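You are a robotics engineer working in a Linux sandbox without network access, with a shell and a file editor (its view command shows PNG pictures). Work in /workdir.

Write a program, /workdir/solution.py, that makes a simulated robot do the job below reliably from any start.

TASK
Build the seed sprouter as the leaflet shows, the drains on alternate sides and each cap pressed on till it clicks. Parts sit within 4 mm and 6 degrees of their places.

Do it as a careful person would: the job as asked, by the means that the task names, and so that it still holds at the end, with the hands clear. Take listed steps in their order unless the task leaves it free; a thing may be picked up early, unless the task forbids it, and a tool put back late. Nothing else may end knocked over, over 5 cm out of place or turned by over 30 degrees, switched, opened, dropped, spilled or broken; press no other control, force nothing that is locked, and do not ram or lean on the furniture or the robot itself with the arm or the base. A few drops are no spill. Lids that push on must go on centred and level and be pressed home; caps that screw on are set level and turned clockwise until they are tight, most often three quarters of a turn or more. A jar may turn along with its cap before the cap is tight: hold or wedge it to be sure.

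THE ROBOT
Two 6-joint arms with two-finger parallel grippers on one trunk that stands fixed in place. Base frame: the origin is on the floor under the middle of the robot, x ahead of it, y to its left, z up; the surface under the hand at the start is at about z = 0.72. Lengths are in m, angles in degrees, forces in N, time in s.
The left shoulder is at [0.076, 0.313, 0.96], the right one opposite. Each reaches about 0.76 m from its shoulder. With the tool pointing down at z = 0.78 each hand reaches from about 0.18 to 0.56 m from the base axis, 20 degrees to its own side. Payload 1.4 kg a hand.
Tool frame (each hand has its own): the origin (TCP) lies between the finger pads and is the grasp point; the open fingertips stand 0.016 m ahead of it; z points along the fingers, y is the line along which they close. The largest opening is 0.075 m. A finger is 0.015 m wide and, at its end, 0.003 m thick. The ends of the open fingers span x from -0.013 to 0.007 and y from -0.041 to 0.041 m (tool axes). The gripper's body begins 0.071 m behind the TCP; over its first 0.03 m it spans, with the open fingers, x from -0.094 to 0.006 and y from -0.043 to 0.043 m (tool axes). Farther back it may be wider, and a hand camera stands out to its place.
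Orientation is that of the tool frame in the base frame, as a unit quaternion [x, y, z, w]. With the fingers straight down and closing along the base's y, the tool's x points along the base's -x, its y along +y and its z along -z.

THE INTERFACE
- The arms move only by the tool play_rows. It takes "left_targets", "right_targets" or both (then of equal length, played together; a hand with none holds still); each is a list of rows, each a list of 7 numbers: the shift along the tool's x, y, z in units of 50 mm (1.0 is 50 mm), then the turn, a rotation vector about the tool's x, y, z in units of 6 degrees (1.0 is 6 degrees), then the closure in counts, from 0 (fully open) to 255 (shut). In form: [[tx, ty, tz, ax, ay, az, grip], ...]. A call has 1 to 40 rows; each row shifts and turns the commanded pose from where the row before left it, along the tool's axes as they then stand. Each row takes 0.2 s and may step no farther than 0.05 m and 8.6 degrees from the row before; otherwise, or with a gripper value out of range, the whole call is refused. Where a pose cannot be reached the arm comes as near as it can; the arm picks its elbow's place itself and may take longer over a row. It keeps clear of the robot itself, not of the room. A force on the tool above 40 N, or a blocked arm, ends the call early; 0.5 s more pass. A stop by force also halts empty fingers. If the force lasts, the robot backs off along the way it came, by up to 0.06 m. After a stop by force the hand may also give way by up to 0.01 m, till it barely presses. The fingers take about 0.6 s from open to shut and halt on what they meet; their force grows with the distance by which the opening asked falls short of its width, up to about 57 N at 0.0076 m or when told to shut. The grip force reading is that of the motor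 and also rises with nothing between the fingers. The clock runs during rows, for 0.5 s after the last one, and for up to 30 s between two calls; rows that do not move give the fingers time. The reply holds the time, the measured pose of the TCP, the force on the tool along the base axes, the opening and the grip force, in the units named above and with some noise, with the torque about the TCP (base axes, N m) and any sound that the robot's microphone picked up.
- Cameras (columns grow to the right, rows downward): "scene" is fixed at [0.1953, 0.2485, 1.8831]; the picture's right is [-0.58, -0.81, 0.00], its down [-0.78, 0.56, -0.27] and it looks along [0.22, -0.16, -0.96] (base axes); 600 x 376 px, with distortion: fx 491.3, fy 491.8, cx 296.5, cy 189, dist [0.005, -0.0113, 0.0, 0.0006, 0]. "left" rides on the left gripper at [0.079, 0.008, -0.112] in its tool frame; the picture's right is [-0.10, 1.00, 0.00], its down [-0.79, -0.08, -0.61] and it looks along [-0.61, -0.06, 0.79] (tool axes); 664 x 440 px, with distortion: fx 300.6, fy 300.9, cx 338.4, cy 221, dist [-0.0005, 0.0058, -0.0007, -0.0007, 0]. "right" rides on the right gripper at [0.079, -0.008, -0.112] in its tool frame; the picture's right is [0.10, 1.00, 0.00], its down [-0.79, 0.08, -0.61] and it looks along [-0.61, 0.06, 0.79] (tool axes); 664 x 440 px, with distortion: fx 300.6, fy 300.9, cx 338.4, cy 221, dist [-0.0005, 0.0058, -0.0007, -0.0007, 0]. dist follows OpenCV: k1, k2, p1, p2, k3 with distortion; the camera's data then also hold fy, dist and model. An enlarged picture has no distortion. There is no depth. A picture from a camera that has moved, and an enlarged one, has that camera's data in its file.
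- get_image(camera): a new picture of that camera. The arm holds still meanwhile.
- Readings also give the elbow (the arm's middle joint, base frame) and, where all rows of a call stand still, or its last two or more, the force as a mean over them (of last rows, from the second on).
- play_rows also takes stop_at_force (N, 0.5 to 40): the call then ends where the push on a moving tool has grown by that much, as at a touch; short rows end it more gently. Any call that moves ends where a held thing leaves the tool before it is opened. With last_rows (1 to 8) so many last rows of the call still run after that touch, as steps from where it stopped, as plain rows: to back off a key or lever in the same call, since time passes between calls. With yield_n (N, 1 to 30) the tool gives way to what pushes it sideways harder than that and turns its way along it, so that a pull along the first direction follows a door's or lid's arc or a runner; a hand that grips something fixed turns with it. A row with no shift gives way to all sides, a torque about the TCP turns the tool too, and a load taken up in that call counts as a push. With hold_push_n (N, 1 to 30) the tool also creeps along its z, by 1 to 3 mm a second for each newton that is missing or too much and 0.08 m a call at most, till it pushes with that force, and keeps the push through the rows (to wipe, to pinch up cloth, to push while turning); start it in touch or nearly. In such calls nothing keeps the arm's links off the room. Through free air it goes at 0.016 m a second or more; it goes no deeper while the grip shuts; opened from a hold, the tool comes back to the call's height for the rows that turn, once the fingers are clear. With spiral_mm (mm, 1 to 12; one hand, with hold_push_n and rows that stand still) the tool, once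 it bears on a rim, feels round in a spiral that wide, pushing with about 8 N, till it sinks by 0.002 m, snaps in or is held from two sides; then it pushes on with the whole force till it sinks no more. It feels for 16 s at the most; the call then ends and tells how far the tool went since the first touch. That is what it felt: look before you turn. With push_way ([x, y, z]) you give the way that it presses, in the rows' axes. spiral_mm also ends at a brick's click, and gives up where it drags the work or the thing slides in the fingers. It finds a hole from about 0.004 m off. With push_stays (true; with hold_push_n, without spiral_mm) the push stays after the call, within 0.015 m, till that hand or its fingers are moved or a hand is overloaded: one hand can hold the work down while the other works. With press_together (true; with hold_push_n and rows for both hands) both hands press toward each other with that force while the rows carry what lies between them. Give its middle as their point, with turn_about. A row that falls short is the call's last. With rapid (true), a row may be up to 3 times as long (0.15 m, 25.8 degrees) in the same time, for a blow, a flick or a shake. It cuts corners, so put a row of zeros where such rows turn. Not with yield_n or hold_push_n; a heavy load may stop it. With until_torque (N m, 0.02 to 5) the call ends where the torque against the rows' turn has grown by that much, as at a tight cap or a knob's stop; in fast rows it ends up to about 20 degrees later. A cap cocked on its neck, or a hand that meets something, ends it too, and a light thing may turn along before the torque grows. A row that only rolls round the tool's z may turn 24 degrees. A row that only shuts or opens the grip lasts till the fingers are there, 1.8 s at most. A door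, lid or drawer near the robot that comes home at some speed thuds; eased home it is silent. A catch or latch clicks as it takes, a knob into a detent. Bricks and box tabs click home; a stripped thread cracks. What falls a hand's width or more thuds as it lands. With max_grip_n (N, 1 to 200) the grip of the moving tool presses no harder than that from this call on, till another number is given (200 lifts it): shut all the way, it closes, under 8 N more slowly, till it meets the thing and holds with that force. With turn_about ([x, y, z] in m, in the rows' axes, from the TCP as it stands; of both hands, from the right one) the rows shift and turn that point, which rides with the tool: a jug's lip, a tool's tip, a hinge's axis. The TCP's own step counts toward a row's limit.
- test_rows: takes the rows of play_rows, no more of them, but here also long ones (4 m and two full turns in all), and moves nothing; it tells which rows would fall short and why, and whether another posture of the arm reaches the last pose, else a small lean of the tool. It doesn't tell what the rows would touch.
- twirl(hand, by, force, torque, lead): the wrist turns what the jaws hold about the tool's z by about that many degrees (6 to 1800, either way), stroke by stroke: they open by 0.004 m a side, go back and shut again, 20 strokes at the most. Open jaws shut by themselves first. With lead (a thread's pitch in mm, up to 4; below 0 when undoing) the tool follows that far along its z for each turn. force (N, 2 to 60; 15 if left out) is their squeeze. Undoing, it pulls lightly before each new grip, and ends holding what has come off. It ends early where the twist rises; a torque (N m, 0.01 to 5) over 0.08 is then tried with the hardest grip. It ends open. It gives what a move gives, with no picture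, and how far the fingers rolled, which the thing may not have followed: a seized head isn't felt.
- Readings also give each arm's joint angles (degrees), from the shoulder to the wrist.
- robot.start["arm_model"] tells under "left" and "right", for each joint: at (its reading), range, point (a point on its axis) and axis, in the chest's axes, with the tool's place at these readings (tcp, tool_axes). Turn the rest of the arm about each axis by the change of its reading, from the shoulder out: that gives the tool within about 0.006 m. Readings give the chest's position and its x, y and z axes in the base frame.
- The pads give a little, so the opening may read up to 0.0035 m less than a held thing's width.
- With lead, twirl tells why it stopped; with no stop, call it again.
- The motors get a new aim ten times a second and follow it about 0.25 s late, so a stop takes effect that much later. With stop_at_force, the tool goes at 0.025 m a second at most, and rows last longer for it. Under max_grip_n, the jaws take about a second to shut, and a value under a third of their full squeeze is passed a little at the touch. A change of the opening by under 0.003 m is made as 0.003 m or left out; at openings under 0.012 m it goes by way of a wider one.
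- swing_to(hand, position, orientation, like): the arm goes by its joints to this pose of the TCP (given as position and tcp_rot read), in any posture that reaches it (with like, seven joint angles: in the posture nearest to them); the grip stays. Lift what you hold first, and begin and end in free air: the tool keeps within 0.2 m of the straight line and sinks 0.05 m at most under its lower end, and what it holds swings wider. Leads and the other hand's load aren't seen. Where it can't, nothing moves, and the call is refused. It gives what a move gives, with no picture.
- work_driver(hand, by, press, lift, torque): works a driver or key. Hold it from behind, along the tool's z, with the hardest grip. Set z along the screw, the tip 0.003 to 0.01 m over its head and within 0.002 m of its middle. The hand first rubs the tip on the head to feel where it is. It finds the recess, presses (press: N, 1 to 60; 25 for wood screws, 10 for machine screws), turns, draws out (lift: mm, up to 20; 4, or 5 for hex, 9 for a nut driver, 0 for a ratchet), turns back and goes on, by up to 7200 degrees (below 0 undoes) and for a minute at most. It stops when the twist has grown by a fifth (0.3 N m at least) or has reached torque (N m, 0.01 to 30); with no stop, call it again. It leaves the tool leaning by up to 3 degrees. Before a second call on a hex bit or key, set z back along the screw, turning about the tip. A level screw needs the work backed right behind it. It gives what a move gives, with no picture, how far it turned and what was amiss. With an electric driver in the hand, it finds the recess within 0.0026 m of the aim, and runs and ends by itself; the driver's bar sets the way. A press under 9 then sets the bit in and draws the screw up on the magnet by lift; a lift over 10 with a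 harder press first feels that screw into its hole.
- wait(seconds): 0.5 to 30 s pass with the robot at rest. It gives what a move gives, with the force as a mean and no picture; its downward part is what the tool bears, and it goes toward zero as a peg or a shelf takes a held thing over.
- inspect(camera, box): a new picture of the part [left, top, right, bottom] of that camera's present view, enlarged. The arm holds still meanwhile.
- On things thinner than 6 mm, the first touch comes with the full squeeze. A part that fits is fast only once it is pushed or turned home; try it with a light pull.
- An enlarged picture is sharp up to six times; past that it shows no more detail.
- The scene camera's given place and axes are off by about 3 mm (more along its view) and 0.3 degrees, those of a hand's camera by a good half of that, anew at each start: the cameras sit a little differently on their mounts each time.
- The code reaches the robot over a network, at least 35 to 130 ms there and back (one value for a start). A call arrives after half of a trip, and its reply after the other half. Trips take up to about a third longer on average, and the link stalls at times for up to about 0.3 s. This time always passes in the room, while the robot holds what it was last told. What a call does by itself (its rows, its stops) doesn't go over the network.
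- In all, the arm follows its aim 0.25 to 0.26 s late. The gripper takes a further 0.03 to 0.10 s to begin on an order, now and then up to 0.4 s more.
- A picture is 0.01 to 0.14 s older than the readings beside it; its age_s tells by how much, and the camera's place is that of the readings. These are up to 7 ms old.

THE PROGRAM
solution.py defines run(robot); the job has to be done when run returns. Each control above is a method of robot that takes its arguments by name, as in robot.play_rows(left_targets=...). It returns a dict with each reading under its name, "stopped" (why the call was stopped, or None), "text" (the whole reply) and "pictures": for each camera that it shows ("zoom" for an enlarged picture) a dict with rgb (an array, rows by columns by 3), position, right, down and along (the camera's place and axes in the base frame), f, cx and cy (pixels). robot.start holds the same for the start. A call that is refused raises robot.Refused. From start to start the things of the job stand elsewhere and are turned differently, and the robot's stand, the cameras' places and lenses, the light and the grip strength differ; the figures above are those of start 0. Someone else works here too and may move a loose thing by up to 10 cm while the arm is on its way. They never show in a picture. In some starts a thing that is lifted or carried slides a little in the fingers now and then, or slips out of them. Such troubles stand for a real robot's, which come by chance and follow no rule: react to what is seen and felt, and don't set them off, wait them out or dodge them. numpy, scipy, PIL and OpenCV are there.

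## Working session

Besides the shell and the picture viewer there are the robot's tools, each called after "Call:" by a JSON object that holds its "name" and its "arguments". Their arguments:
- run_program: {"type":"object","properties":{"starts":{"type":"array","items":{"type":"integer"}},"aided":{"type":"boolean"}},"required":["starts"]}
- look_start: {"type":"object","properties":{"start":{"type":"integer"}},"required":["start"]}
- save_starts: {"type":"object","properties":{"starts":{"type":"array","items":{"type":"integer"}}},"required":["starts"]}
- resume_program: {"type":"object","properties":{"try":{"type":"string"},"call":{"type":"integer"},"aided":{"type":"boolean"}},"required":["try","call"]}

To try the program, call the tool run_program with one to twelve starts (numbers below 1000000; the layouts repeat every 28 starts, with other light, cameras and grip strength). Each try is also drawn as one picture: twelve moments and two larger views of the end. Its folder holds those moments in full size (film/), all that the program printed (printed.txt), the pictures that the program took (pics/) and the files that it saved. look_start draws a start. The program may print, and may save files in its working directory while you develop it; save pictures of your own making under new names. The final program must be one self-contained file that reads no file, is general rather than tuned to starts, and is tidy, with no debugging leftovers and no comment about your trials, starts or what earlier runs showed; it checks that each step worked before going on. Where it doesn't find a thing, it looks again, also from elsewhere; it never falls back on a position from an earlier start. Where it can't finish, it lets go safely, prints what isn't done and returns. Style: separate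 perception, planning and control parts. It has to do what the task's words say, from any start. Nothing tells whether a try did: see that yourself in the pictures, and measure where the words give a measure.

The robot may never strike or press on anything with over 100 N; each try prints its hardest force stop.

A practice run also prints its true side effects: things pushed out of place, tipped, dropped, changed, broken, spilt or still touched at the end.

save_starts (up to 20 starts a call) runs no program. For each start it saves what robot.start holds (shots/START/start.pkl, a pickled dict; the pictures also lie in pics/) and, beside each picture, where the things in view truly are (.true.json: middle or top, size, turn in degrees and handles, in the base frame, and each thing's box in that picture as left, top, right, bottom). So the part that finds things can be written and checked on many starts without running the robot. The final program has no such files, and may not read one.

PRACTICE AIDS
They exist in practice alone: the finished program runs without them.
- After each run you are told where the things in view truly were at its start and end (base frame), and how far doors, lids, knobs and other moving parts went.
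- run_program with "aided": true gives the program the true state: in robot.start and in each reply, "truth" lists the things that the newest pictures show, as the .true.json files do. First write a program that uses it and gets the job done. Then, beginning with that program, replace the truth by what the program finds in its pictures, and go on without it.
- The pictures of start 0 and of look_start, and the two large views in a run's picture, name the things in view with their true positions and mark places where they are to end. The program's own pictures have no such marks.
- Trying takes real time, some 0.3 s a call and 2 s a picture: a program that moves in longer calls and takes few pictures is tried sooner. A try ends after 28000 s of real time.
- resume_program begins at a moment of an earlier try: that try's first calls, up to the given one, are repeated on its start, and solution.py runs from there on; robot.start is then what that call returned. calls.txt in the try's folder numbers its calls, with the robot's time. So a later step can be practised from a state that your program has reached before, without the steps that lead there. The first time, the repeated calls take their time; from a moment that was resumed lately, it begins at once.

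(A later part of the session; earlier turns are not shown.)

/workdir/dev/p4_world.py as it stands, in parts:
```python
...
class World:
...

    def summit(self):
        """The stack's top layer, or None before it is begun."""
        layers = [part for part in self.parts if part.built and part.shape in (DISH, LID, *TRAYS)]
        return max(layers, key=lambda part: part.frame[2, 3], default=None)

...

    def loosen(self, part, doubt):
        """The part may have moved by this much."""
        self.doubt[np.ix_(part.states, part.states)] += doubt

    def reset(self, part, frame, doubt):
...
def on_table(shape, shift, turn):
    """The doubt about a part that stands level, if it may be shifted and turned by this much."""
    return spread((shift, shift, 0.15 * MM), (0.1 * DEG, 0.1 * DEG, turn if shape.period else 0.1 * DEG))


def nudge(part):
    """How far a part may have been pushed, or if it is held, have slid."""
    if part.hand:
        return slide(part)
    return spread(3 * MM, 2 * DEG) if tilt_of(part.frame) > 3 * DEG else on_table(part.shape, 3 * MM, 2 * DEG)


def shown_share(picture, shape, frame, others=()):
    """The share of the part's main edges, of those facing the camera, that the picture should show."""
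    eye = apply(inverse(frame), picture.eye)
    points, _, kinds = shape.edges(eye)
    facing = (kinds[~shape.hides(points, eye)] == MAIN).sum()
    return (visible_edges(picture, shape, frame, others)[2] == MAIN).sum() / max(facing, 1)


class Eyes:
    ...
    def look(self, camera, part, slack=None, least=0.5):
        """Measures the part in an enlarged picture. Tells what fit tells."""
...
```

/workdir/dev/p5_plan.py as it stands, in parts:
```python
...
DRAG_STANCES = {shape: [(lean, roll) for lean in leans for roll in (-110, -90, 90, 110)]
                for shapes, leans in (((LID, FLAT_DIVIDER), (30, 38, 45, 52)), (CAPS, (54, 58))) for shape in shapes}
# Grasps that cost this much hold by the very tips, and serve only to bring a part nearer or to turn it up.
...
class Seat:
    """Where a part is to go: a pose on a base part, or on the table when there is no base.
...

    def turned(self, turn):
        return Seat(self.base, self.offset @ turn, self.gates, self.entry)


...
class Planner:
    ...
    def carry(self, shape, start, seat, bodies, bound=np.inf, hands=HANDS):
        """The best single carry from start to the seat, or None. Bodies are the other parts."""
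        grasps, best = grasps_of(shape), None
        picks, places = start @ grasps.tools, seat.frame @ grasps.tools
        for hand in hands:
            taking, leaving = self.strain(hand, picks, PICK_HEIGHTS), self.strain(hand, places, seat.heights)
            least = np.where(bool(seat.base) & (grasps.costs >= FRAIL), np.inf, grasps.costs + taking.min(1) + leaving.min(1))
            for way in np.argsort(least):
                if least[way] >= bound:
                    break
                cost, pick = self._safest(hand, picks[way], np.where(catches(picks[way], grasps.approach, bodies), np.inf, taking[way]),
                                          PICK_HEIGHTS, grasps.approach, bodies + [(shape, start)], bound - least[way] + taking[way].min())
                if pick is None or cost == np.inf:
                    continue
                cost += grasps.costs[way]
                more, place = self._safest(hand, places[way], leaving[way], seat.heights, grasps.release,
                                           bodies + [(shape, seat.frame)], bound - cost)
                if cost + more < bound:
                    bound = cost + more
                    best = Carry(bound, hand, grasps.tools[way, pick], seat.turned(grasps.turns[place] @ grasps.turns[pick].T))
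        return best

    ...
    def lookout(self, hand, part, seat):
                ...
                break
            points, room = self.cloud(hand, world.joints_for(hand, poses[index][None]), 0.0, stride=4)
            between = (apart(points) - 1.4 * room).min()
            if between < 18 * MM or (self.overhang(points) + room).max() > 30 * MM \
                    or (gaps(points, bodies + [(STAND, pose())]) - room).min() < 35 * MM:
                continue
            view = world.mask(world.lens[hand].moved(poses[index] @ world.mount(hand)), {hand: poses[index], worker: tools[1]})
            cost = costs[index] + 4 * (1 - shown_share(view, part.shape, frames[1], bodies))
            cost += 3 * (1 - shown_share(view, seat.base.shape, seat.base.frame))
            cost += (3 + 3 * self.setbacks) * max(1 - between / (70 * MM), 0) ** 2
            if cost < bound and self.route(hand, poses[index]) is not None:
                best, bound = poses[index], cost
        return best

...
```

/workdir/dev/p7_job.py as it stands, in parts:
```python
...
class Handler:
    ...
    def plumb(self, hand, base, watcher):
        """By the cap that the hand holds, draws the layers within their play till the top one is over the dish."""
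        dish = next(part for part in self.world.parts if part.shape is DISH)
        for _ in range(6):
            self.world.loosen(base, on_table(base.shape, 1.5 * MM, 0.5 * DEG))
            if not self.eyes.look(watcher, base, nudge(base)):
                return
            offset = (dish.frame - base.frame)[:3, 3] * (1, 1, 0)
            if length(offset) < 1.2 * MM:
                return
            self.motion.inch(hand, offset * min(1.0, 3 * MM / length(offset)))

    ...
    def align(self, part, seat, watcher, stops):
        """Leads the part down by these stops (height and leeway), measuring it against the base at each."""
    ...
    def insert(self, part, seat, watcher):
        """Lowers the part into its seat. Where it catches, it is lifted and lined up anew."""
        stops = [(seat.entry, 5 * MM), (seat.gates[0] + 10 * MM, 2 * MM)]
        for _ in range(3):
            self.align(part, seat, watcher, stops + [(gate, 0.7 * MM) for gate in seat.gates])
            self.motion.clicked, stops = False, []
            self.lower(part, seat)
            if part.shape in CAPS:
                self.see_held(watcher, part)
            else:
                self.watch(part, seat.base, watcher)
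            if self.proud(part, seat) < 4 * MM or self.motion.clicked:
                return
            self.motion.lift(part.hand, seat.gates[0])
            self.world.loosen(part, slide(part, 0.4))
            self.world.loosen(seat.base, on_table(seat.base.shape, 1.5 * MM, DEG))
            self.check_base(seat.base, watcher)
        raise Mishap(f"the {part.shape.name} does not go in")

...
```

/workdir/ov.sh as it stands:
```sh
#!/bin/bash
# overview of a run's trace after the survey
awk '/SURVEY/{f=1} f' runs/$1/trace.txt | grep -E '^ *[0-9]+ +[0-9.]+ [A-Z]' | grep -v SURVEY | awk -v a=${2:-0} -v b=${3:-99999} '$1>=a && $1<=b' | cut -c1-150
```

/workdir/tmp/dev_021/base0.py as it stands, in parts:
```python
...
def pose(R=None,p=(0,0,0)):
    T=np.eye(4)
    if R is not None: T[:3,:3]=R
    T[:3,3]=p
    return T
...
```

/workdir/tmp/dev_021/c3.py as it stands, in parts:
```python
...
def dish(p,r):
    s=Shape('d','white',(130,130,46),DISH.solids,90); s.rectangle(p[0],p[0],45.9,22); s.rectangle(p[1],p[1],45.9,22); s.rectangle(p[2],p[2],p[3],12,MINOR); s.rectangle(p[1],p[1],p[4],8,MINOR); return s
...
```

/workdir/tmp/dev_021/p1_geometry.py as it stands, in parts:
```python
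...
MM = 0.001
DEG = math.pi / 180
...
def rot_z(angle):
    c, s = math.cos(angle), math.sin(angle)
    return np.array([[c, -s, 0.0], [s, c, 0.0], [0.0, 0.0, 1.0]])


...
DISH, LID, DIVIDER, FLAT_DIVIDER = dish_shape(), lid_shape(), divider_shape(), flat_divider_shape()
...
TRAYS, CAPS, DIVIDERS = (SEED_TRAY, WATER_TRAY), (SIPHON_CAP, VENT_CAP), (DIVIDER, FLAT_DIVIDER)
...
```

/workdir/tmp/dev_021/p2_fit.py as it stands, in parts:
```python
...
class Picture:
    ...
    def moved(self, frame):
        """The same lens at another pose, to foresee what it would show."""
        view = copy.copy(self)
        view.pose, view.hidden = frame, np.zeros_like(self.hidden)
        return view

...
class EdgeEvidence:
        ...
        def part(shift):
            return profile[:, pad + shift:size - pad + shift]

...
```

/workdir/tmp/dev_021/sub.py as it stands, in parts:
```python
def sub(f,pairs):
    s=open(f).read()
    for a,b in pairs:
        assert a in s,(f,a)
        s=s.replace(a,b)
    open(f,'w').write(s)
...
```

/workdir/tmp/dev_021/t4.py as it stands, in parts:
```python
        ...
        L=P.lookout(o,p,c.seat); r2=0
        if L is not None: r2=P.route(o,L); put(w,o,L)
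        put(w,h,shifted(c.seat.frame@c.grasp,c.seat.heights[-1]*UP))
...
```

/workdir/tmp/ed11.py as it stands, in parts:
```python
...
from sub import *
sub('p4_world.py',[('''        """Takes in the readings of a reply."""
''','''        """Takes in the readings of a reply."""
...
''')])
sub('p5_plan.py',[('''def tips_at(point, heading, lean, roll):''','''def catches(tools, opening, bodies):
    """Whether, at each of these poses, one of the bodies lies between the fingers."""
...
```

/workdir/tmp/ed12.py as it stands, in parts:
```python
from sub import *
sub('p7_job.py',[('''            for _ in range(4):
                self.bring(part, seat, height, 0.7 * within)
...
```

```bash
cd /workdir && cat dev/p1_geometry.py
```

```text
"""Builds the seed sprouter: dish, three seed trays, water tray, lid, dividers and caps.

The file has four parts. Geometry holds the parts' and the gripper's measures. Perception finds
the parts in pictures and fits their edges. Planning chooses grasps and paths. Control moves the
arms, checks each step and runs the job.
"""
import copy
import functools
import itertools
import math

import cv2
import numpy as np
from scipy.linalg import block_diag
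from scipy.spatial import ConvexHull, cKDTree
from scipy.spatial.transform import Rotation

# ======================================================================================
# Geometry
# ======================================================================================

MM = 0.001
DEG = math.pi / 180
TABLE = 0.72
FAR = 80 * MM
HANDS = ("left", "right")
UP = np.array([0.0, 0.0, 1.0])


def rot(vector):
    return cv2.Rodrigues(np.array(vector, float))[0]


def rotvec(matrix):
    return Rotation.from_matrix(matrix).as_rotvec()


def rot_z(angle):
    c, s = math.cos(angle), math.sin(angle)
    return np.array([[c, -s, 0.0], [s, c, 0.0], [0.0, 0.0, 1.0]])


def rot_y(angle):
    c, s = math.cos(angle), math.sin(angle)
    return np.array([[c, 0.0, s], [0.0, 1.0, 0.0], [-s, 0.0, c]])


def pose(turn=None, place=(0.0, 0.0, 0.0)):
    result = np.eye(4)
    if turn is not None:
        result[:3, :3] = turn
    result[:3, 3] = place
    return result


def inverse(frame):
    return pose(frame[:3, :3].T, -frame[:3, :3].T @ frame[:3, 3])


def apply(frame, points):
    """Points carried by a frame, or by each of an array of frames."""
    if frame.ndim == 2:
        return np.asarray(points, float) @ frame[:3, :3].T + frame[:3, 3]
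    return points @ frame[:, :3, :3].transpose(0, 2, 1) + frame[:, None, :3, 3]


def shifted(frame, shift):
    result = frame.copy()
    result[..., :3, 3] += shift
    return result


def nudged(frame, step):
    """The frame after a step (shift, rotation vector) in base axes about its own origin."""
    return pose(rot(step[3:]) @ frame[:3, :3], frame[:3, 3] + step[:3])


def step_between(start, end):
    """The step for which nudged(start, step) is end."""
    return np.r_[end[:3, 3] - start[:3, 3], rotvec(end[:3, :3] @ start[:3, :3].T)]


def upright(x, y, z, yaw=0.0):
    return pose(rot_z(yaw), (x, y, z))


def yaw_of(frame):
    return math.atan2(frame[1, 0] - frame[0, 1], frame[0, 0] + frame[1, 1])


def tilt_of(frame):
    return math.acos(min(1.0, max(-1.0, frame[2, 2])))


def toppled(frame):
    return tilt_of(frame) > 45 * DEG


def levelled(frame, z=None):
    return upright(frame[0, 3], frame[1, 3], frame[2, 3] if z is None else z, yaw_of(frame))


def rested(shape, turn, place):
    """The frame of a shape that is turned so, has its middle over the place and its lowest point at that height."""
    middle = turn @ shape.middle
    return pose(turn, np.array(place) - (middle[0], middle[1], (shape.corners @ turn[2]).min()))


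def wrap(angle, period=2 * math.pi):
    return (angle + period / 2) % period - period / 2


def length(vector):
    return float(np.linalg.norm(vector))


def skew(v):
    return np.array([[0.0, -v[2], v[1]], [v[2], 0.0, -v[0]], [-v[1], v[0], 0.0]])


def tool_pose(place, heading, lean=0.0):
    """Fingers down, camera on the side opposite to the heading, tips leaning toward the heading."""
    return pose(rot_z(heading) @ rot_y(-lean) @ np.diag([-1.0, 1.0, -1.0]), place)


def spread(shift, turn):
    """Covariance of a step from its standard deviations (one number or three for each half)."""
    return np.diag(np.r_[np.ones(3) * shift, np.ones(3) * turn] ** 2)


def lever(origin, point):
    """Turns a step of a body, taken about origin, into the same step taken about point."""
    result = np.eye(6)
    result[:3, 3:] = -skew(np.asarray(point) - origin)
    return result


def axes_of(frame):
    """Turns a step in the frame's axes into the same step in base axes."""
    return np.kron(np.eye(2), frame[:3, :3])


class Box:
    def __init__(self, low, high):
        self.low, self.high = np.array(low) * MM, np.array(high) * MM

    def crossing(self, points, ways):
        """Where along the rays they enter and leave the box."""
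        ways = np.where(np.abs(ways) < 1e-9, 1e-9, ways)
        a, b = (self.low + 0.2 * MM - points) / ways, (self.high - 0.2 * MM - points) / ways
        return np.minimum(a, b).max(1), np.maximum(a, b).min(1)

    def distance(self, points):
        over = np.maximum(self.low - points, points - self.high)
        return np.linalg.norm(np.maximum(over, 0), axis=-1) + np.minimum(over.max(-1), 0)


class Cylinder:
    """Upright, with its axis at x = offset."""

    def __init__(self, radius, bottom, top, offset=0.0):
        self.radius, self.bottom, self.top = radius * MM, bottom * MM, top * MM
        self.axis = np.array([offset * MM, 0.0])

    def crossing(self, points, ways):
        p, d = points[:, :2] - self.axis, ways[:, :2]
        a, b = (d * d).sum(1) + 1e-12, (p * d).sum(1)
        square = b * b - a * ((p * p).sum(1) - (self.radius - 0.2 * MM) ** 2)
        root = np.sqrt(np.maximum(square, 0))
        rise = np.where(np.abs(ways[:, 2]) < 1e-9, 1e-9, ways[:, 2])
        u, v = (self.bottom + 0.2 * MM - points[:, 2]) / rise, (self.top - 0.2 * MM - points[:, 2]) / rise
        return np.maximum((-b - root) / a, np.minimum(u, v)), np.minimum((-b + root) / a, np.maximum(u, v))

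    def distance(self, points):
        out = np.linalg.norm(points[..., :2] - self.axis, axis=-1) - self.radius
        over = np.maximum(self.bottom - points[..., 2], points[..., 2] - self.top)
        return np.hypot(np.maximum(out, 0), np.maximum(over, 0)) + np.minimum(np.maximum(out, over), 0)


MAIN, MINOR, RING = 0, 1, 2


class Shape:
    """A part's solids and the edges that show in pictures. Measures in mm, origin under its middle.

    The period is the turn after which the part looks the same again; 0 for a round part.
    """

    def __init__(self, name, colour, size, solids, period=360):
        self.name, self.colour, self.solids = name, colour, solids
        self.period = period * DEG
        self.size = np.array(size) * MM
        self.middle = np.array([0.0, 0.0, self.size[2] / 2])
        self.corners = np.array(list(itertools.product((-0.5, 0.5), (-0.5, 0.5), (0, 1)))) * self.size
        self.points, self.tangents, self.kinds = np.zeros((0, 3)), np.zeros((0, 3)), np.zeros(0, int)
        self.outlines = []

    def add(self, points, tangents, kind):
        self.points = np.vstack([self.points, points * MM])
        self.tangents = np.vstack([self.tangents, tangents])
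        self.kinds = np.r_[self.kinds, np.broadcast_to(kind, len(points))]

    def line(self, start, end, count, kind=MAIN):
        start, way = np.array(start, float), np.subtract(end, start)
        share = (np.arange(count)[:, None] + 0.5) / count
        self.add(start + share * way, np.tile(way / length(way), (count, 1)), kind)

    def rectangle(self, half_x, half_y, z, count, kind=MAIN):
        for sign in (-1, 1):
            self.line((sign * half_x, 2 - half_y, z), (sign * half_x, half_y - 2, z), count, kind)
            self.line((2 - half_x, sign * half_y, z), (half_x - 2, sign * half_y, z), count, kind)

    def circle(self, radius, z, count, kind=MAIN, offset=0.0, within=np.inf):
        angle = np.arange(count) * 2 * math.pi / count
        points = np.c_[offset + radius * np.cos(angle), radius * np.sin(angle), np.full(count, z)]
        keep = np.abs(points[:, :2]).max(1) < within
        self.add(points[keep], np.c_[-np.sin(angle), np.cos(angle), 0 * angle][keep], kind)

    def edges(self, eye):
        """Points, tangents and kinds of the edges, with the round sides' outlines as seen from eye."""
        points, tangents, kinds = [self.points], [self.tangents], [self.kinds]
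        for side, count, kind in self.outlines:
            way = eye[:2] - side.axis
            if length(way) > 1.5 * side.radius:
                heights = np.linspace(side.bottom + MM, side.top - MM, count)
                for sign in (-1, 1):
                    angle = math.atan2(way[1], way[0]) + sign * math.acos(side.radius / length(way))
                    foot = side.axis + side.radius * np.array([math.cos(angle), math.sin(angle)])
                    points.append(np.c_[np.tile(foot, (count, 1)), heights])
                    tangents.append(np.tile(UP, (count, 1)))
                    kinds.append(np.full(count, kind))
        return np.vstack(points), np.vstack(tangents), np.concatenate(kinds)

    def hides(self, points, eye, behind=False):
        """Which points (in the part's frame) the part hides from the eye, or with behind also backs."""
        hidden = np.zeros(len(points), bool)
        for solid in self.solids:
            enter, leave = solid.crossing(points, eye - points)
            hidden |= np.minimum(leave, 1.0) > np.maximum(enter, -10.0 * behind) + 1e-6
        return hidden

    def distance(self, points):
        return np.min([solid.distance(points) for solid in self.solids], axis=0)


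OUTER, INNER, FOOT, FLOOR, RIM, DRAIN = 65.0, 62.0, 7.0, 11.0, 42.0, 33.0
HOLDER_SLOTS = (-40, 0, 40)


def walls(bottom, top):
    """Four walls that stop short of the rounded corners."""
    half = OUTER - 1.8
    return [box for low, high in ((-OUTER, -INNER), (INNER, OUTER))
            for box in (Box((low, -half, bottom + 0.5), (high, half, top)), Box((-half, low, bottom + 0.5), (half, high, top)))]


def add_rim(shape, bottom, top):
    shape.rectangle(OUTER - 0.1, OUTER - 0.1, top - 0.1, 22)
    shape.rectangle(INNER, INNER, top - 0.1, 22)
    shape.rectangle(OUTER - 0.1, OUTER - 0.1, bottom + 0.5, 12, MINOR)
    for x, y in itertools.product((0.9 - OUTER, OUTER - 0.9), repeat=2):
        shape.line((x, y, bottom + 3), (x, y, top - 3), 5, MINOR)


def tray_shape(name, colour, ribs):
    solids = walls(FOOT, RIM) + [Box((-INNER, -INNER, FOOT + 0.5), (INNER, INNER, FLOOR)), Cylinder(5, FLOOR, 22, DRAIN)]
    if ribs:
        solids += [Box((-6, 54, FLOOR), (6, INNER, 32)), Box((-6, -INNER, FLOOR), (6, -54, 32))]
    shape = Shape(name, colour, (130, 130, RIM), solids)
    add_rim(shape, FOOT, RIM)
    shape.circle(3.0, 23.5, 12, MINOR, DRAIN)
    for ring in range(11):
        shape.circle(11.7 + 7.31 * ring, FLOOR + 0.5, 24 + 4 * ring, RING, DRAIN, within=58)
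    return shape


def dish_shape():
    shape = Shape("drip dish", "white", (130, 130, 46), walls(0, 46) + [Box((-INNER, -INNER, 0.5), (INNER, INNER, 3))], 90)
    add_rim(shape, 0, 46)
    shape.rectangle(INNER, INNER, 3, 8, MINOR)
    return shape


def lid_shape():
    knob, nipple = Cylinder(16, FLOOR, 29.5), Cylinder(7, 30, 39)
    shape = Shape("lid", "white", (130, 130, 40), [Box((-OUTER, -OUTER, FOOT + 0.4), (OUTER, OUTER, FLOOR)), knob, nipple], 90)
    shape.rectangle(OUTER - 0.1, OUTER - 0.1, FLOOR - 0.1, 26)
    shape.rectangle(OUTER - 0.1, OUTER - 0.1, FOOT + 0.4, 16, MINOR)
    shape.circle(16, FLOOR, 32, MINOR)
    shape.circle(16, 29.5, 32, MINOR)
    shape.circle(7, 39, 16, MINOR)
    shape.outlines = [(knob, 8, MINOR), (nipple, 4, MINOR)]
    return shape


def cap_shape(name, colour, radius, height, bore):
    side = Cylinder(radius, 0, height - 1.5)
    shape = Shape(name, colour, (2 * radius, 2 * radius, height), [side, Cylinder(radius - 1.5, 0, height)], 0)
    shape.circle(radius, 0, 48)
    shape.circle(radius - 1.5, height, 36)
    shape.circle(bore, 0, 24, MINOR)
    shape.outlines = [(side, 12, MAIN)]
    return shape


def divider_shape():
    shape = Shape("divider", "white", (3, 122, 22), [Box((-1.5, -61, 0.3), (1.5, 61, 21.8))], 180)
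    for sign in (-1, 1):
        shape.line((sign * 1.5, -59, 21.8), (sign * 1.5, 59, 21.8), 44)
        shape.line((sign * 1.5, -59, 0.3), (sign * 1.5, 59, 0.3), 28, MINOR)
        for z in (0, 22):
            shape.line((-0.6, sign * 61, z), (0.6, sign * 61, z), 3, MINOR)
        for x in (-1.5, 1.5):
            shape.line((x, sign * 61, 2), (x, sign * 61, 20), 8, MINOR)
    return shape


def flat_divider_shape():
    """A divider that lies on its face."""
    shape = Shape("fallen divider", "white", (22, 122, 3), [Box((-11, -61, 0), (11, 61, 3))], 180)
    for sign, (z, kind) in itertools.product((-1, 1), ((3, MAIN), (0, MINOR))):
        shape.line((sign * 11, -60, z), (sign * 11, 60, z), 30, kind)
        shape.line((-10, sign * 61, z), (10, sign * 61, z), 12, kind)
    return shape


@functools.lru_cache(maxsize=None)
def holder_shape(slots):
    """The wooden holder with dividers standing in these slots."""
    solids = [Box((-58, -45, 0), (58, 45, 8))]
    solids += [Box((x - 6, y - 6, 8), (x + 6, y + 6, 17)) for x in HOLDER_SLOTS for y in (-36, 36)]
    solids += [Box((x - 1.5, -61, 8.3), (x + 1.5, 61, 29.8)) for x in slots]
    shape = Shape("divider holder", "wood", (116, 122, 30), solids, period=180)
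    shape.slots = slots
    shape.rectangle(58, 45, 8, 24)
    shape.rectangle(58, 45, 0, 16, MINOR)
    for x in slots:
        shape.add(DIVIDER.points / MM + (x, 0, 8), DIVIDER.tangents, DIVIDER.kinds)
    return shape


SEED_TRAY = tray_shape("seed tray", "green", ribs=True)
WATER_TRAY = tray_shape("water tray", "blue", ribs=False)
DISH, LID, DIVIDER, FLAT_DIVIDER = dish_shape(), lid_shape(), divider_shape(), flat_divider_shape()
# A divider's frame in that of the flat one, for either long edge as its top.
ON_EDGE = [pose(rot_y(sign * 90 * DEG), (-sign * 11 * MM, 0, 1.5 * MM)) for sign in (-1, 1)]
SIPHON_CAP, VENT_CAP = cap_shape("siphon cap", "red", 9.5, 20, 5.7), cap_shape("vent cap", "yellow", 14, 16, 7.6)
HOLDERS = [holder_shape(slots) for count in range(4) for slots in itertools.combinations(HOLDER_SLOTS, count)]
TRAYS, CAPS, DIVIDERS = (SEED_TRAY, WATER_TRAY), (SIPHON_CAP, VENT_CAP), (DIVIDER, FLAT_DIVIDER)
TOWER = Shape("finished sprouter", None, (130, 130, 206), [Box((-OUTER, -OUTER, 0), (OUTER, OUTER, 190)), Cylinder(16, 0, 206)])
STAND = Shape("stand", None, (360, 900, 1400), [Box((-100, -440, 785), (168, 440, 862)), Cylinder(45, 0, 1400, -30)])


def kind_of(shape):
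    """The shape by which the kit lists a part."""
    return DIVIDER if shape in DIVIDERS else shape


def gaps(points, bodies, table=True):
    """Each point's distance from the nearest body or the table, up to FAR."""
    flat = points.reshape(-1, 3)
    result, low, high = np.minimum(flat[:, 2] - TABLE + FAR * (not table), FAR), flat.min(0), flat.max(0)
    for shape, frame in bodies:
        corners = apply(frame, shape.corners)
        if np.all(corners.max(0) > low - FAR) and np.all(corners.min(0) < high + FAR):
            local = apply(inverse(frame), flat)
            near = (np.abs(local - shape.middle) < shape.size / 2 + FAR).all(1)
            if near.any():
                result[near] = np.minimum(result[near], shape.distance(local[near]))
    return result.reshape(points.shape[:-1])


# A finger's sections in the tool frame: z, the least and the greatest x, and its thickness (mm).
FINGER = ((16, -4, 6, 3), (0, -13, 6.5, 6), (-30, -33, 7, 17), (-48, -58, 7, 24), (-60, -92, 7, 29), (-71, -94, 7, 29))
# The gripper's body as boxes (mm) with their frames in the tool frame: slide, motor, stalk and camera.
BODY = (((-94, -48, -101), (8, 48, -66), pose()), ((-76, -32, -200), (-12, 32, -101), pose()),
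        ((-12, -20, -136), (80, 20, -107), pose()),
        ((-13, -21, -26), (13, 21, 0), pose(rot_y(-37.6 * DEG), (0.079, 0, -0.112))))
WIDEST = 75 * MM
PADS = np.array([0, 0, 8]) * MM
FINGERTIPS = np.array(list(itertools.product((-4, 6), (-3, 3), (16,)))) * MM


def gripper_hulls(opening):
    """The fingers and the body as corner points of convex pieces in the tool frame."""
    hulls = []
    for sign in (-1, 1):
        for sections in zip(FINGER, FINGER[1:]):
            hulls.append(np.array([(x * MM, sign * (opening / 2 + y * MM), z * MM)
                                   for z, low, high, thick in sections for x in (low, high) for y in (0, thick)]))
    return hulls + [apply(frame, np.array(list(itertools.product(*zip(low, high)))) * MM) for low, high, frame in BODY]


def gripper_body(tool, opening):
    """The gripper as a shape with its frame, so that the other hand can be kept clear of it."""
    frame = pose(rot_y(math.pi), (0, 0, FINGER[0][0] * MM))
    hulls = [apply(inverse(frame), hull) / MM for hull in gripper_hulls(opening)]
    return Shape("gripper", None, (200, 100, 220), [Box(hull.min(0), hull.max(0)) for hull in hulls]), tool @ frame


def skin(corners, spacing, faces):
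    """Points on the edges, or on the faces too, of one of the gripper's pieces."""
    block = corners.reshape(2, 2, 2, 3)
    counts = [2 + int(np.linalg.norm(np.diff(block, axis=axis), axis=-1).max() / spacing) for axis in range(3)]
    shares = np.array(list(itertools.product(*(np.linspace(0, 1, count) for count in counts))))
    shares = shares[(shares % 1 == 0).sum(1) >= (1 if faces else 2)]
    return np.einsum("na,nb,nc,abcd->nd", *(np.c_[1 - share, share] for share in shares.T), block)


@functools.lru_cache(maxsize=None)
def gripper_cloud(opening):
    """Points that cover the gripper in the tool frame, and the room that each needs round it."""
    hulls = gripper_hulls(opening)
    pieces = [(skin(hull, 3.5 * MM if hull[:, 2].min() > -35 * MM else 10 * MM, False), 0.0) for hull in hulls[:-len(BODY)]]
    pieces += [(skin(hull, 18 * MM, True), 3 * MM) for hull in hulls[-len(BODY):]]
    return np.vstack([points for points, _ in pieces]), np.concatenate([np.full(len(points), room) for points, room in pieces])


class Arm:
    """An arm's kinematics. Its joints: swing, shoulder, elbow and wrist pitch, side tilt, and roll.

    The methods take one pose or posture, or arrays of them.
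    """

    SHOULDER, UPPER, FORE, WRIST = 0.02, 0.264, 0.2523, 0.0737
    TOOL = np.array([0.044, 0.0, 0.1666])
    LOW = np.array([-100, -85, 20.5, -74, -88, -118]) * DEG
    HIGH = np.array([100, 115, 158, 101.8, 88, 118]) * DEG
    STIFFNESS = np.array([170.0, 400.0, 380.0, 11.0, 13.0, 13.0])

    def __init__(self, hand):
        self.side = 1 if hand == "left" else -1
        self.base = np.array([0.06, 0.3 * self.side, 0.96])

    def solve(self, tools):
        """The joints for tool poses. Out of reach, the elbow's bend comes out below zero."""
        turn = tools[..., :3, :3]
        wrist = tools[..., :3, 3] - turn @ self.TOOL - self.base
        swing = np.arctan2(wrist[..., 1], wrist[..., 0])
        c, s = np.cos(swing)[..., None], np.sin(swing)[..., None]
        ahead, across = c * turn[..., 0, :] + s * turn[..., 1, :], c * turn[..., 1, :] - s * turn[..., 0, :]
        pitch = np.arctan2(ahead[..., 2], turn[..., 2, 2]) % (2 * math.pi)
        out = np.hypot(wrist[..., 0], wrist[..., 1]) - self.SHOULDER - self.WRIST * np.sin(pitch)
        up = wrist[..., 2] - self.WRIST * np.cos(pitch)
        cosine = (out ** 2 + up ** 2 - self.UPPER ** 2 - self.FORE ** 2) / (2 * self.UPPER * self.FORE)
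        elbow = np.arccos(np.clip(cosine, -1, 1))
        shoulder = np.arctan2(out, up) - np.arctan2(self.FORE * np.sin(elbow), self.UPPER + self.FORE * np.cos(elbow))
        return np.stack([swing, shoulder, elbow - np.maximum(cosine - 1, 0), pitch - shoulder - elbow,
                         -np.arcsin(np.clip(across[..., 2], -1, 1)), np.arctan2(across[..., 0], across[..., 1])], -1)

    def slack(self, joints):
        """How far the joint nearest to its limit is from it."""
        return np.minimum(joints - self.LOW, self.HIGH - joints).min(-1)

    def chain(self, joints):
        """The tool's pose, and a point and the direction of each joint's axis."""
        swing, side, roll = joints[..., 0], joints[..., 4, None], joints[..., 5, None]
        outward = np.stack([np.cos(swing), np.sin(swing), 0 * swing], -1)
        normal = np.cross(UP, outward)
        pitches = np.cumsum(joints[..., 1:4], -1)[..., None]
        links = np.sin(pitches) * outward[..., None, :] + np.cos(pitches) * UP
        points = [self.base + 0 * outward, self.base + self.SHOULDER * outward]
        for index, size in enumerate((self.UPPER, self.FORE, self.WRIST)):
            points.append(points[-1] + size * links[..., index, :])
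        hinge = np.cross(normal, links[..., 2, :])
        along = np.cos(side) * links[..., 2, :] - np.sin(side) * normal
        x = np.cos(roll) * hinge + np.sin(roll) * np.cross(along, hinge)
        tools = np.zeros(joints.shape[:-1] + (4, 4))
        tools[..., :3, :3] = np.stack([x, np.cross(along, x), along], -1)
        tools[..., :3, 3] = points[-1] + tools[..., :3, :3] @ self.TOOL
        tools[..., 3, 3] = 1
        return tools, np.stack(points + points[-1:], -2), np.stack([UP + 0 * outward, normal, normal, normal, hinge, along], -2)

    def jacobian(self, joints):
        """The tool's step for a small turn of each joint."""
        tool, points, axes = self.chain(joints)
        return np.vstack([np.cross(axes, tool[:3, 3] - points).T, axes.T])

    def straining(self, tool, force):
        """The aim that makes the soft joints put this force on what holds the tool at this pose."""
        joints = self.solve(tool)
        return self.chain(joints + force @ self.jacobian(joints)[:3] / self.STIFFNESS)[0]

    def balls(self, joints):
        """Centres of balls of LINK_RADIUS that cover the links from the elbow to the wrist's motors."""
        _, points, axes = self.chain(joints)
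        shoulder, elbow, knuckle, wrist = (points[..., index, :] for index in range(1, 5))
        centres = [(shoulder + 2 * elbow) / 3] + [elbow + share * (knuckle - elbow) for share in np.linspace(0, 1, 6)]
        return np.stack(centres + [wrist, wrist - 0.06 * axes[..., 4, :]], -2)


def link_hulls(balls):
    """An arm's links as corner points of convex pieces."""
    ways = 0.8 * LINK_RADIUS * np.vstack([np.eye(3), -np.eye(3)])
    return [np.vstack([a + ways, b + ways]) for a, b in zip(balls, balls[1:])]


def other_hand(hand):
    return HANDS[1 - HANDS.index(hand)]


LINK_RADIUS = 0.045
ARMS = {hand: Arm(hand) for hand in HANDS}
```

```bash
cd /workdir && cat dev/p2_fit.py
```

```text
# ======================================================================================
# Perception
# ======================================================================================


# Each colour's range of hue (degrees), saturation and value.
COLOURS = {"red": ((-22, 14), (0.45, 1), (0.2, 1)), "yellow": ((36, 64), (0.5, 1), (0.4, 1)),
           "wood": ((16, 46), (0.33, 0.9), (0.12, 0.85)), "green": ((72, 150), (0.35, 1), (0.1, 1)),
           "blue": ((190, 230), (0.4, 1), (0.15, 1)), "white": ((-30, 330), (0, 0.22), (0.35, 1))}


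def to_hsv(rgb):
    hsv = cv2.cvtColor(np.clip(rgb, 0, 1).astype(np.float32), cv2.COLOR_RGB2HSV)
    hsv[..., 0] = (hsv[..., 0] + 30) % 360 - 30
    return hsv


def resemblance(tones, colour):
    """From 0 to 1: how well these tones pass for the colour, in shade or sheen too."""
    if colour == "wood":
        return np.maximum(resemblance(tones, "yellow"), resemblance(tones, "white"))
    hue, saturation, value = np.moveaxis(to_hsv(tones ** 2), -1, 0)
    if colour == "white":
        return np.clip((0.5 - saturation) / 0.15, 0, 1) * np.clip((value - 0.12) / 0.1, 0, 1)
    low, high = COLOURS[colour][0]
    return np.clip((saturation - 0.12) / 0.13, 0, 1) * (hue > low - 20) * (hue < high + 15)


class Picture:
    """A camera's view: its lens, the best guess of its true pose, its pixels, and what the grippers hide."""

    def __init__(self, data, camera):
        self.camera = camera
        self.rgb = np.asarray(data["rgb"])
        self.height, self.width = self.rgb.shape[:2]
        u, _, v = np.linalg.svd(np.column_stack([data["right"], data["down"], data["along"]]))
        self.read_pose = pose(u @ v, data["position"])
        self.pose = self.read_pose
        self.focal = np.array([data["f"], data.get("fy", data["f"])], float)
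        self.centre = np.array([data["cx"], data["cy"]], float) - 0.5
        self.lens = np.array(data.get("dist", np.zeros(5)), float)
        self.tones = cv2.GaussianBlur(np.sqrt(self.rgb.astype(np.float32) / 255), (0, 0), 0.6)
        self.hidden = np.zeros((self.height, self.width), np.uint8)

    def moved(self, frame):
        """The same lens at another pose, to foresee what it would show."""
        view = copy.copy(self)
        view.pose, view.hidden = frame, np.zeros_like(self.hidden)
        return view

    @property
    def eye(self):
        return self.pose[:3, 3]

    def project(self, points):
        local = apply(inverse(self.pose), points)
        depth = np.maximum(local[..., 2], 5 * MM)
        x, y = local[..., 0] / depth, local[..., 1] / depth
        k1, k2, p1, p2, k3 = self.lens
        r = np.minimum(x * x + y * y, 3.0)
        gain = 1 + r * (k1 + r * (k2 + r * k3))
        return np.stack([x * gain + p2 * r + 2 * (p1 * x * y + p2 * x * x) * (r < 3),
                         y * gain + p1 * r + 2 * (p2 * x * y + p1 * y * y) * (r < 3)], -1) * self.focal + self.centre

    def rays(self, pixels):
        plain = (np.asarray(pixels, float).reshape(-1, 1, 2) - self.centre) / self.focal
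        plain = cv2.undistortPoints(plain, np.eye(3), self.lens).reshape(-1, 2)
        ways = np.c_[plain, np.ones(len(plain))] @ self.pose[:3, :3].T
        return ways / np.linalg.norm(ways, axis=1)[:, None]

    def on_level(self, pixels, z):
        ways = self.rays(pixels)
        return self.eye + ways * ((z - self.eye[2]) / np.minimum(ways[:, 2], -0.02))[:, None]

    def shows(self, pixels, border=3):
        column, row = np.round(np.clip(pixels, -1, 1e4)).astype(int).T
        inside = (column >= border) & (column < self.width - border) & (row >= border) & (row < self.height - border)
        return inside & (self.hidden[np.clip(row, 0, self.height - 1), np.clip(column, 0, self.width - 1)] == 0)

    def hide(self, hulls, margin):
        """Marks convex bodies (corner points in the base frame), grown by the margin, as hiding."""
        for corners in hulls:
            depth = apply(inverse(self.pose), corners)[:, 2]
            if depth.min() > 15 * MM:
                outline = cv2.convexHull(np.clip(self.project(corners), -5000, 5000).round().astype(np.int32))
                cv2.fillConvexPoly(self.hidden, outline, 1)
                cv2.polylines(self.hidden, [outline], True, 1, max(1, int(2 * margin * self.focal[0] / depth.mean())))


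def sample(image, pixels):
    pixels = pixels.astype(np.float32)
    return cv2.remap(image, pixels[..., 0], pixels[..., 1], cv2.INTER_LINEAR, borderMode=cv2.BORDER_REPLICATE)


def hidden_by(bodies, points, eye):
    """Which of the points these bodies hide from the eye."""
    hidden = np.zeros(len(points), bool)
    for shape, frame in bodies:
        back = inverse(frame)
        hidden |= shape.hides(apply(back, points), apply(back, eye))
    return hidden


def visible_edges(picture, shape, frame, others=()):
    """The part's edge points (base frame) that should show, with their tangents and kinds."""
    eye = apply(inverse(frame), picture.eye)
    points, tangents, kinds = shape.edges(eye)
    keep = ~shape.hides(points, eye)
    points = apply(frame, points)
    keep &= ~hidden_by(others, points, picture.eye)
    keep &= picture.shows(picture.project(points)) & ((points - picture.eye) @ picture.pose[:3, 2] > 20 * MM)
    return points[keep], tangents[keep] @ frame[:3, :3].T, kinds[keep]


class EdgeEvidence:
    """For each visible edge point of a part: the picture's edges across it, and how a step moves it."""

    CANDIDATES = 5

    def __init__(self, picture, shape, frame, doubt, others):
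        points, tangents, self.kinds = visible_edges(picture, shape, frame, others)
        self.count = len(points)
        if not self.count:
            return
        pixels = picture.project(points)
        along = picture.project(points + 0.1 * MM * tangents) - pixels
        along /= np.linalg.norm(along, axis=1)[:, None] + 1e-12
        across = np.c_[-along[:, 1], along[:, 0]]
        slope = np.stack([((picture.project(points + 0.01 * MM * axis) - pixels) * across).sum(1) / (0.01 * MM)
                          for axis in np.eye(3)], 1)
        self.jacobian = np.c_[slope, np.cross(points - frame[:3, 3], slope)]
        sway = np.sqrt(np.einsum("ni,ij,nj->n", self.jacobian, doubt, self.jacobian))
        per_mm = float(np.median(np.linalg.norm(slope, axis=1))) * MM
        self.grain = max(1.0, per_mm / 3.5)
        self.reach = float(np.clip(2.5 * np.percentile(sway, 80), 4, 45 * self.grain))
        self.jacobian /= self.grain
        self.worth = np.where(self.kinds == MAIN, 1.0, 0.6)
        back, aside = inverse(frame), slope / np.linalg.norm(slope, axis=1)[:, None] * 0.8 * MM
        covered = [shape.hides(apply(back, points + way * aside), apply(back, picture.eye), behind=True) for way in (-1, 1)]
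        self._find_candidates(picture, pixels, along, across, per_mm, covered, shape.colour)

    def _find_candidates(self, picture, pixels, along, across, per_mm, covered, colour):
        gap = int(round(2 * self.grain))
        width = max(3, int(round(2.2 * per_mm)))
        pad = max(gap, width)
        offsets = np.arange(-int(2 * self.reach) - pad, int(2 * self.reach) + pad + 1) * 0.5
        line = pixels[:, None] + across[:, None] * offsets[None, :, None]
        profile = np.mean([sample(picture.tones, line + along[:, None] * a) for a in (-3, -1.5, 0, 1.5, 3)], axis=0)
        size = len(offsets)

        def part(shift):
            return profile[:, pad + shift:size - pad + shift]

        response = np.linalg.norm(part(gap) - part(-gap), axis=2)
        groove = np.minimum(part(width).sum(2), part(-width).sum(2)) - part(0).sum(2)
        smooth = (part(width) + part(-width)).sum(2) / 2 - part(0).sum(2)
        ring = self.kinds == RING
        response[ring] = np.maximum(smooth, 0)[ring]
        peaks = np.zeros_like(response)
        peaks[:, 1:-1] = response[:, 1:-1] * ((response[:, 1:-1] > response[:, :-2]) & (response[:, 1:-1] >= response[:, 2:]))
        peaks[ring] *= (groove > 0.3 * smooth)[ring]
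        coloured = resemblance(profile, colour)
        tint = np.maximum(covered[0][:, None] * coloured[:, :-2 * pad], covered[1][:, None] * coloured[:, 2 * pad:])
        tint = np.where((covered[0] | covered[1])[:, None], 0.4 + 0.6 * tint, 1.0).astype(np.float32)
        best = np.clip(np.argsort(-peaks * tint, axis=1)[:, :self.CANDIDATES], 1, peaks.shape[1] - 2)
        rows = np.arange(len(peaks))[:, None]
        before, at, after = response[rows, best - 1], response[rows, best], response[rows, best + 1]
        fine = np.clip(0.5 * (before - after) / np.minimum(before - 2 * at + after, -1e-9), -0.5, 0.5)
        self.offsets = offsets[pad + best] + 0.5 * fine
        strength = peaks[rows, best] ** 2
        found = pixels[:, None] + across[:, None] * self.offsets[..., None]
        shown = picture.shows(found.reshape(-1, 2), 1).reshape(best.shape)
        self.weights = strength / (strength + 0.016 ** 2) * tint[rows, best] * shown
        self.offsets = (self.offsets / self.grain).astype(np.float32)

    def likeness(self, steps, width, stride=1):
        """For each step, edge point and candidate: how well they agree."""
        moved = (steps @ self.jacobian[::stride].T).astype(np.float32)
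        miss = self.offsets[None, ::stride] - moved[:, :, None]
        return self.weights[::stride] * np.exp(-0.5 * np.minimum((miss / width) ** 2, 40))

    def gain(self, steps, width, stride):
        return 0.25 * stride * np.log(self.likeness(steps, width, stride).max(2) + 0.25) @ self.worth[::stride]

    def normal_equations(self, steps, width):
        like = self.likeness(steps, width)
        share = like / (like.sum(2, keepdims=True) + 0.15) * (self.worth / (4 * max(width, 0.7) ** 2))[:, None]
        return (self.jacobian.T * share.sum(2)[:, None]) @ self.jacobian, (share * self.offsets).sum(2) @ self.jacobian


class Fit:
    """A fitted pose, what the picture tells of it, and the share of each kind of edge that was found.

    Information and pull are the two sides of the normal equations for the step from the guess.
    """

    def __init__(self, guess, frame, information, pull, kinds, support):
        self.guess, self.frame, self.information, self.pull = guess, frame, information, pull
        self.seen = int((kinds == MAIN).sum())
        shown = np.array([(kinds == kind).sum() > 5 for kind in (MAIN, MINOR, RING)])
        shares = [float(support[kinds == kind].mean()) if shown[kind] else 0.0 for kind in (MAIN, MINOR, RING)]
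        self.main, self.minor, self.rings = shares
        self.score = float(np.average(shares, weights=shown * (2, 1, 1) + 1e-9))


def fit_edges(picture, shape, guess, doubt, others=()):
    """Fits the part's pose to the edges in the picture. Doubt is the covariance of the guess."""
    belief = np.linalg.inv(doubt)
    frame, search = guess, doubt
    result = Fit(guess, guess, np.zeros((6, 6)), np.zeros(6), np.zeros(0), np.zeros(0))
    for turn in range(3):
        evidence = EdgeEvidence(picture, shape, frame, search, others)
        if evidence.count < 12:
            break
        home, reach = step_between(frame, guess), evidence.reach / evidence.grain

        def merit(steps, width, stride=1):
            away = steps - home
            return evidence.gain(steps, width, stride) - 0.5 * np.einsum("ki,ij,kj->k", away, belief, away)

        steps, widths = np.zeros((1, 6)), (1.2, 0.8, 0.6, 0.6)
        if turn == 0 and reach > 4.5:
            draws = np.random.default_rng(0).standard_normal((1500, 6)) * np.linspace(0.2, 1.1, 1500)[:, None]
            draws = draws @ np.linalg.cholesky(search).T
            coarse = max(1.5, reach / 7)
            ranked = np.argsort(-merit(draws, coarse, max(1, evidence.count // 130)))
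            steps, widths = np.vstack([steps, draws[ranked[:15]]]), np.geomspace(coarse, 0.6, 12)
        for width in widths:
            information, pull = evidence.normal_equations(steps, width)
            steps = np.linalg.solve(information + belief, (pull + belief @ home)[..., None])[..., 0]
        best = int(np.argmax(merit(steps, 0.8)))
        frame = nudged(frame, steps[best])
        result = Fit(guess, frame, information[best], (information[best] + belief) @ step_between(guess, frame),
                     evidence.kinds, evidence.likeness(steps[best:best + 1], 1.0)[0].max(1))
        search = np.linalg.inv(information[best] + belief)
    return result


def fit_widely(picture, shape, guess, doubt, others):
    """Like fit_edges, but splits a doubt that is too wide for one search along its widest direction.

    A divider's long edges fit anywhere along its length, so that its ends need a finer search.
    """
    variances, ways = np.linalg.eigh(doubt[:3, :3])
    if variances[-1] < ((7 if shape in DIVIDERS else 20) * MM) ** 2:
        return fit_edges(picture, shape, guess, doubt, others)
    widest = doubt[:, :3] @ ways[:, -1] / math.sqrt(variances[-1])
    fits = [fit_edges(picture, shape, nudged(guess, share * widest), doubt - 0.85 * np.outer(widest, widest), others)
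            for share in np.linspace(-2.1, 2.1, 7)]
    return max(fits, key=lambda fit: fit.score * min(fit.seen, 80, 0.8 * max(each.seen for each in fits)))


def lengthwise(shape, frame):
    """The doubt about how far along its own length a divider is; none for other parts."""
    way = np.r_[frame[:3, 1], 0, 0, 0] * 7 * MM * (shape in DIVIDERS)
    return np.outer(way, way)
```

```bash
cd /workdir && cp -r dev tmp/dev_023 && cat > tmp/ed13.py <<'EOF'
from sub import *
sub('p5_plan.py',[("(CAPS, (54, 58)))","(CAPS, (54, 58, 62, 66, 70)))"),
("""    def turned(self, turn):
        return Seat(self.base, self.offset @ turn, self.gates, self.entry)
""","""    def moved(self, change):
        return Seat(self.base, self.offset @ change, self.gates, self.entry)
"""),
("seat.turned(","seat.moved("),
("""            cost += 3 * (1 - shown_share(view, seat.base.shape, seat.base.frame))
""","""            cost += 3 * (1 - shown_share(view, seat.base.shape, seat.base.frame))
            if part.shape in CAPS:
                cost += 2.5 * max(1 - shown_share(view, DISH, world.dish().frame, bodies) / 0.3, 0)
"""),
])
sub('p4_world.py',[("""    def summit(self):
""","""    def dish(self):
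        return next(part for part in self.parts if part.shape is DISH)

    def summit(self):
"""),
('''    def loosen(self, part, doubt):
        """The part may have moved by this much."""
        self.doubt[np.ix_(part.states, part.states)] += doubt
''','''    def loosen(self, part, doubt, fellows=()):
        """The part may have moved by this much, and these others along with it."""
        states = np.unique([each.states for each in (part, *fellows)])
        self.doubt[np.ix_(states, states)] += np.tile(doubt, (len(states) // 6,) * 2)
''')])
sub('p7_job.py',[('''        dish = next(part for part in self.world.parts if part.shape is DISH)
        for _ in range(6):
            self.world.loosen(base, on_table(base.shape, 1.5 * MM, 0.5 * DEG))
            if not self.eyes.look(watcher, base, nudge(base)):
                return
''','''        dish, creep = self.world.dish(), on_table(DISH, 1.5 * MM, 0.5 * DEG)
        for _ in range(6):
            self.world.loosen(base, creep)
            if not self.eyes.look(watcher, base, nudge(base)):
                return
            self.world.loosen(dish, creep, [part for part in self.world.parts if part.built and part is not base])
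            self.eyes.look(watcher, dish)
'''),
('''        """Lowers the part into its seat. Where it catches, it is lifted and lined up anew."""
        stops = [(seat.entry, 5 * MM), (seat.gates[0] + 10 * MM, 2 * MM)]
        for _ in range(3):
            self.align(part, seat, watcher, stops + [(gate, 0.7 * MM) for gate in seat.gates])
''','''        """Lowers the part into its seat. Where it catches, it is lifted and lined up anew, a little farther aside each time."""
        stops = [(seat.entry, 5 * MM), (seat.gates[0] + 10 * MM, 2 * MM)]
        for count in 4 * self.planner.setbacks + np.arange(4):
            aside = pose(None, rot_z(137.5 * DEG * count)[:, 0] * math.sqrt(count % 16) * 0.45 * MM * (part.shape in CAPS and not stops))
            self.align(part, seat.moved(aside), watcher, stops + [(gate, 0.7 * MM) for gate in seat.gates])
''')])
EOF
cd dev && PYTHONPATH=. python3 ../tmp/ed13.py && sed -e "s/^        if L is not None: r2=P.route(o,L); put(w,o,L)/        if L is not None:\n            r2=P.route(o,L); put(w,o,L)\n            if sh in CAPS: tag+='<%d,%d>'%((visible_edges(w.view(o),DISH,w.dish().frame,w.bodies([w.dish()]))[2]==MAIN).sum(),length(w.camera_pose(o)[:3,3]-c.seat.frame[:3,3])*100)/" t4.py > t4b.py && (python3 t4b.py 24 18 21 0 & python3 t4b.py 1 2 3 15; wait)
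```

```text
24 [drag siphon cap l3.9/58] seL1.1/10 FAIL divider <44,34>siL1.7/10 seL1.5/0 FAIL divider <44,40>siL2.3/20 seL1.5/20 FAIL divider <44,33>siL3.2/30 waR2.1/30 <39,39>siL5.2/52 liR3.4/45 <44,39>veL2.8/20 20s
1 seL1.0/0 diR1.5/20 <37,33>siL2.1/0 seL1.2/10 diR1.5/20 <44,39>siL2.4/20 seL1.1/10 diR3.1/20 <44,34>siL2.8/30 R5.1/0:waL1.1/10 <39,39>siL4.9/45 liR3.6/45 <44,39>veL2.8/20 40s
18 seL1.6/0 diR1.5/20 <38,33>siL1.7/0 seL1.9/30 diR1.5/20 <44,34>siL1.6/0 seL1.9/20 diR2.1/20 <44,39>siL1.9/10 waR4.6/20 <44,39>siL2.4/20 liL3.0/30 <44,39>veL3.0/20 36s
2 seL1.1/0 diR1.2/10 <41,39>siL1.9/10 seL1.5/10 diR1.4/20 <44,40>siL1.7/10 seL1.8/20 diR2.4/20 <44,40>siL2.2/20 waR2.4/36 <44,39>siL3.4/30 liR2.4/20 <44,39>veL4.9/38 32s
21 seR1.1/10 diR1.1/0 <44,34>siL2.2/20 seL1.7/10 diR1.1/10 <44,34>siL2.2/20 R10.6/40:seL2.7/10 diR2.0/20 <44,34>siL4.6/38 waR2.5/0 <38,40>siL5.1/45 liR3.8/52 <36,39>veL3.5/30 43s
3 seL1.8/10 diL2.6/38 <44,34>siL1.7/10 seL2.5/30 diL3.0/45 <44,39>siL1.7/10 R6.7/43:seL1.2/20 diR3.4/45 <44,40>siL2.8/30 R5.0/0:waL1.3/10 <44,39>siL4.3/0 liR3.5/45 <44,39>veL3.5/30 50s
0 seL1.3/0 diR1.5/20 <43,39>siL1.7/0 seL1.2/10 diR1.5/20 <44,34>siL1.7/0 seL2.3/30 diR1.9/20 <44,40>siL2.2/20 R5.1/0:waL1.4/20 <44,39>siL4.2/30 liR3.0/30 <36,39>veL2.8/20 40s
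15 [drag siphon cap l3.7/58] seL1.1/10 diR2.0/30 <44,34>siL3.2/30 seL1.5/10 diR2.1/30 <44,40>siL3.7/38 seL1.1/10 diR2.6/30 <44,40>siL4.1/45 waR2.0/20 <39,40>siL5.0/49 liR3.5/38 <44,39>veL3.5/30 29s
```

```bash
cd /workdir && ./ov.sh 023_start24 | head -12; grep -A14 SURVEY runs/023_start24/trace.txt | cut -c1-150; cat dev/layouts.py; grep -h DRAG runs/02[23]_*/trace.txt
```

```text
  61   49.3 MAKE ROOM [0.72 0.6  0.72] 0.14
  61   49.3 TAKE seed tray (545,267,-0.0 y-73.7 t0.0) left lean 10 cost 1.1 
  78   68.0 INSTALL seed tray on (472,100,0.0 y-0.3 t0.0)
 106   99.0 DONE seed tray rel [0.3 -0.1 -0.3|0.3 -0.2 -0.1] at (472,100,38.7 y-90.3 t0.3)
 106   99.0 MAKE ROOM [0.72 0.6  0.72] 0.14
 106   99.0 TAKE divider (444,-279,8.0 y81.3 t0.0) right lean 38 cost 2.5 
 116  113.5 ADD divider (444,-279,8.0 y81.3 t0.0) 
 117  115.7 INSTALL divider on (472,100,38.7 y-90.3 t0.3)
 162  161.8 DONE divider rel [0.2 0.9 -0.5|-0.4 -0.0 -0.0] at (472,101,49.0 y89.7 t0.4)
 162  161.8 MAKE ROOM [0.72 0.6  0.72] 0.14
 162  161.8 TAKE siphon cap (296,159,0.0 y0.0 t0.0) left lean 10 cost 1.7 
 173  180.2 INSTALL siphon cap on (472,100,38.6 y-90.3 t0.2)
  61   49.3 SURVEY missing [] errors [array([-0.2,  0.9, -0.1, -3.5, -0.7, -0.3]), array([-0. ,  0.8,  0.1,  2.3, -0.2,  1.7])]
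      drip dish (472,100,0.0 y-0.2 t0.0)
      seed tray (545,267,-0.0 y-73.7 t0.0)
      siphon cap (296,159,0.0 y0.0 t0.0)
      seed tray (339,404,0.0 y-125.2 t0.0)
      water tray (451,-64,-0.0 y84.6 t0.0)
      siphon cap (585,444,-0.0 y-0.0 t0.0)
      siphon cap (716,599,-0.0 y0.0 t0.0)
      vent cap (510,533,-0.0 y-0.0 t0.0)
      seed tray (320,648,0.0 y-0.3 t0.0)
      siphon cap (651,242,-0.0 y0.0 t0.0)
      lid (681,-166,0.0 y49.3 t0.0)
      divider holder (450,-239,-0.0 y81.3 t0.0)
  61   49.3 MAKE ROOM [0.72 0.6  0.72] 0.14
  61   49.3 TAKE seed tray (545,267,-0.0 y-73.7 t0.0) left lean 10 cost 1.1 
def true_world(s):
    st=pickle.load(open(f'/workdir/shots/{s}/start.pkl','rb')); w=World(st); th={}
    for f in glob.glob(f'/workdir/shots/{s}/pics/*.true.json'):
        for t in json.load(open(f))['things']: th[t['name'],tuple(t['centre'])]=t
    for t in th.values():
        if t['name'] in SHAPES and t['name']!='white tray divider': w.add(SHAPES[t['name']],truth_pose(t),spread(MM,DEG))
    if not w.loose(DISH): w.add(DISH,upright(.472,.1,TABLE,-90*DEG),spread(MM,DEG))
    return w
  63   48.9 DRAG lid (793,-200,-0.0 y69.0 t0.0) right lean 38 cost 2.6 to (748,-206,-0.0 y69.0 t0.0)
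  72   54.1 DRAG siphon cap (730,543,-0.0 y-0.0 t0.0) left lean 58 cost 4.6 to (687,528,-0.0 y-0.0 t0.0)
```

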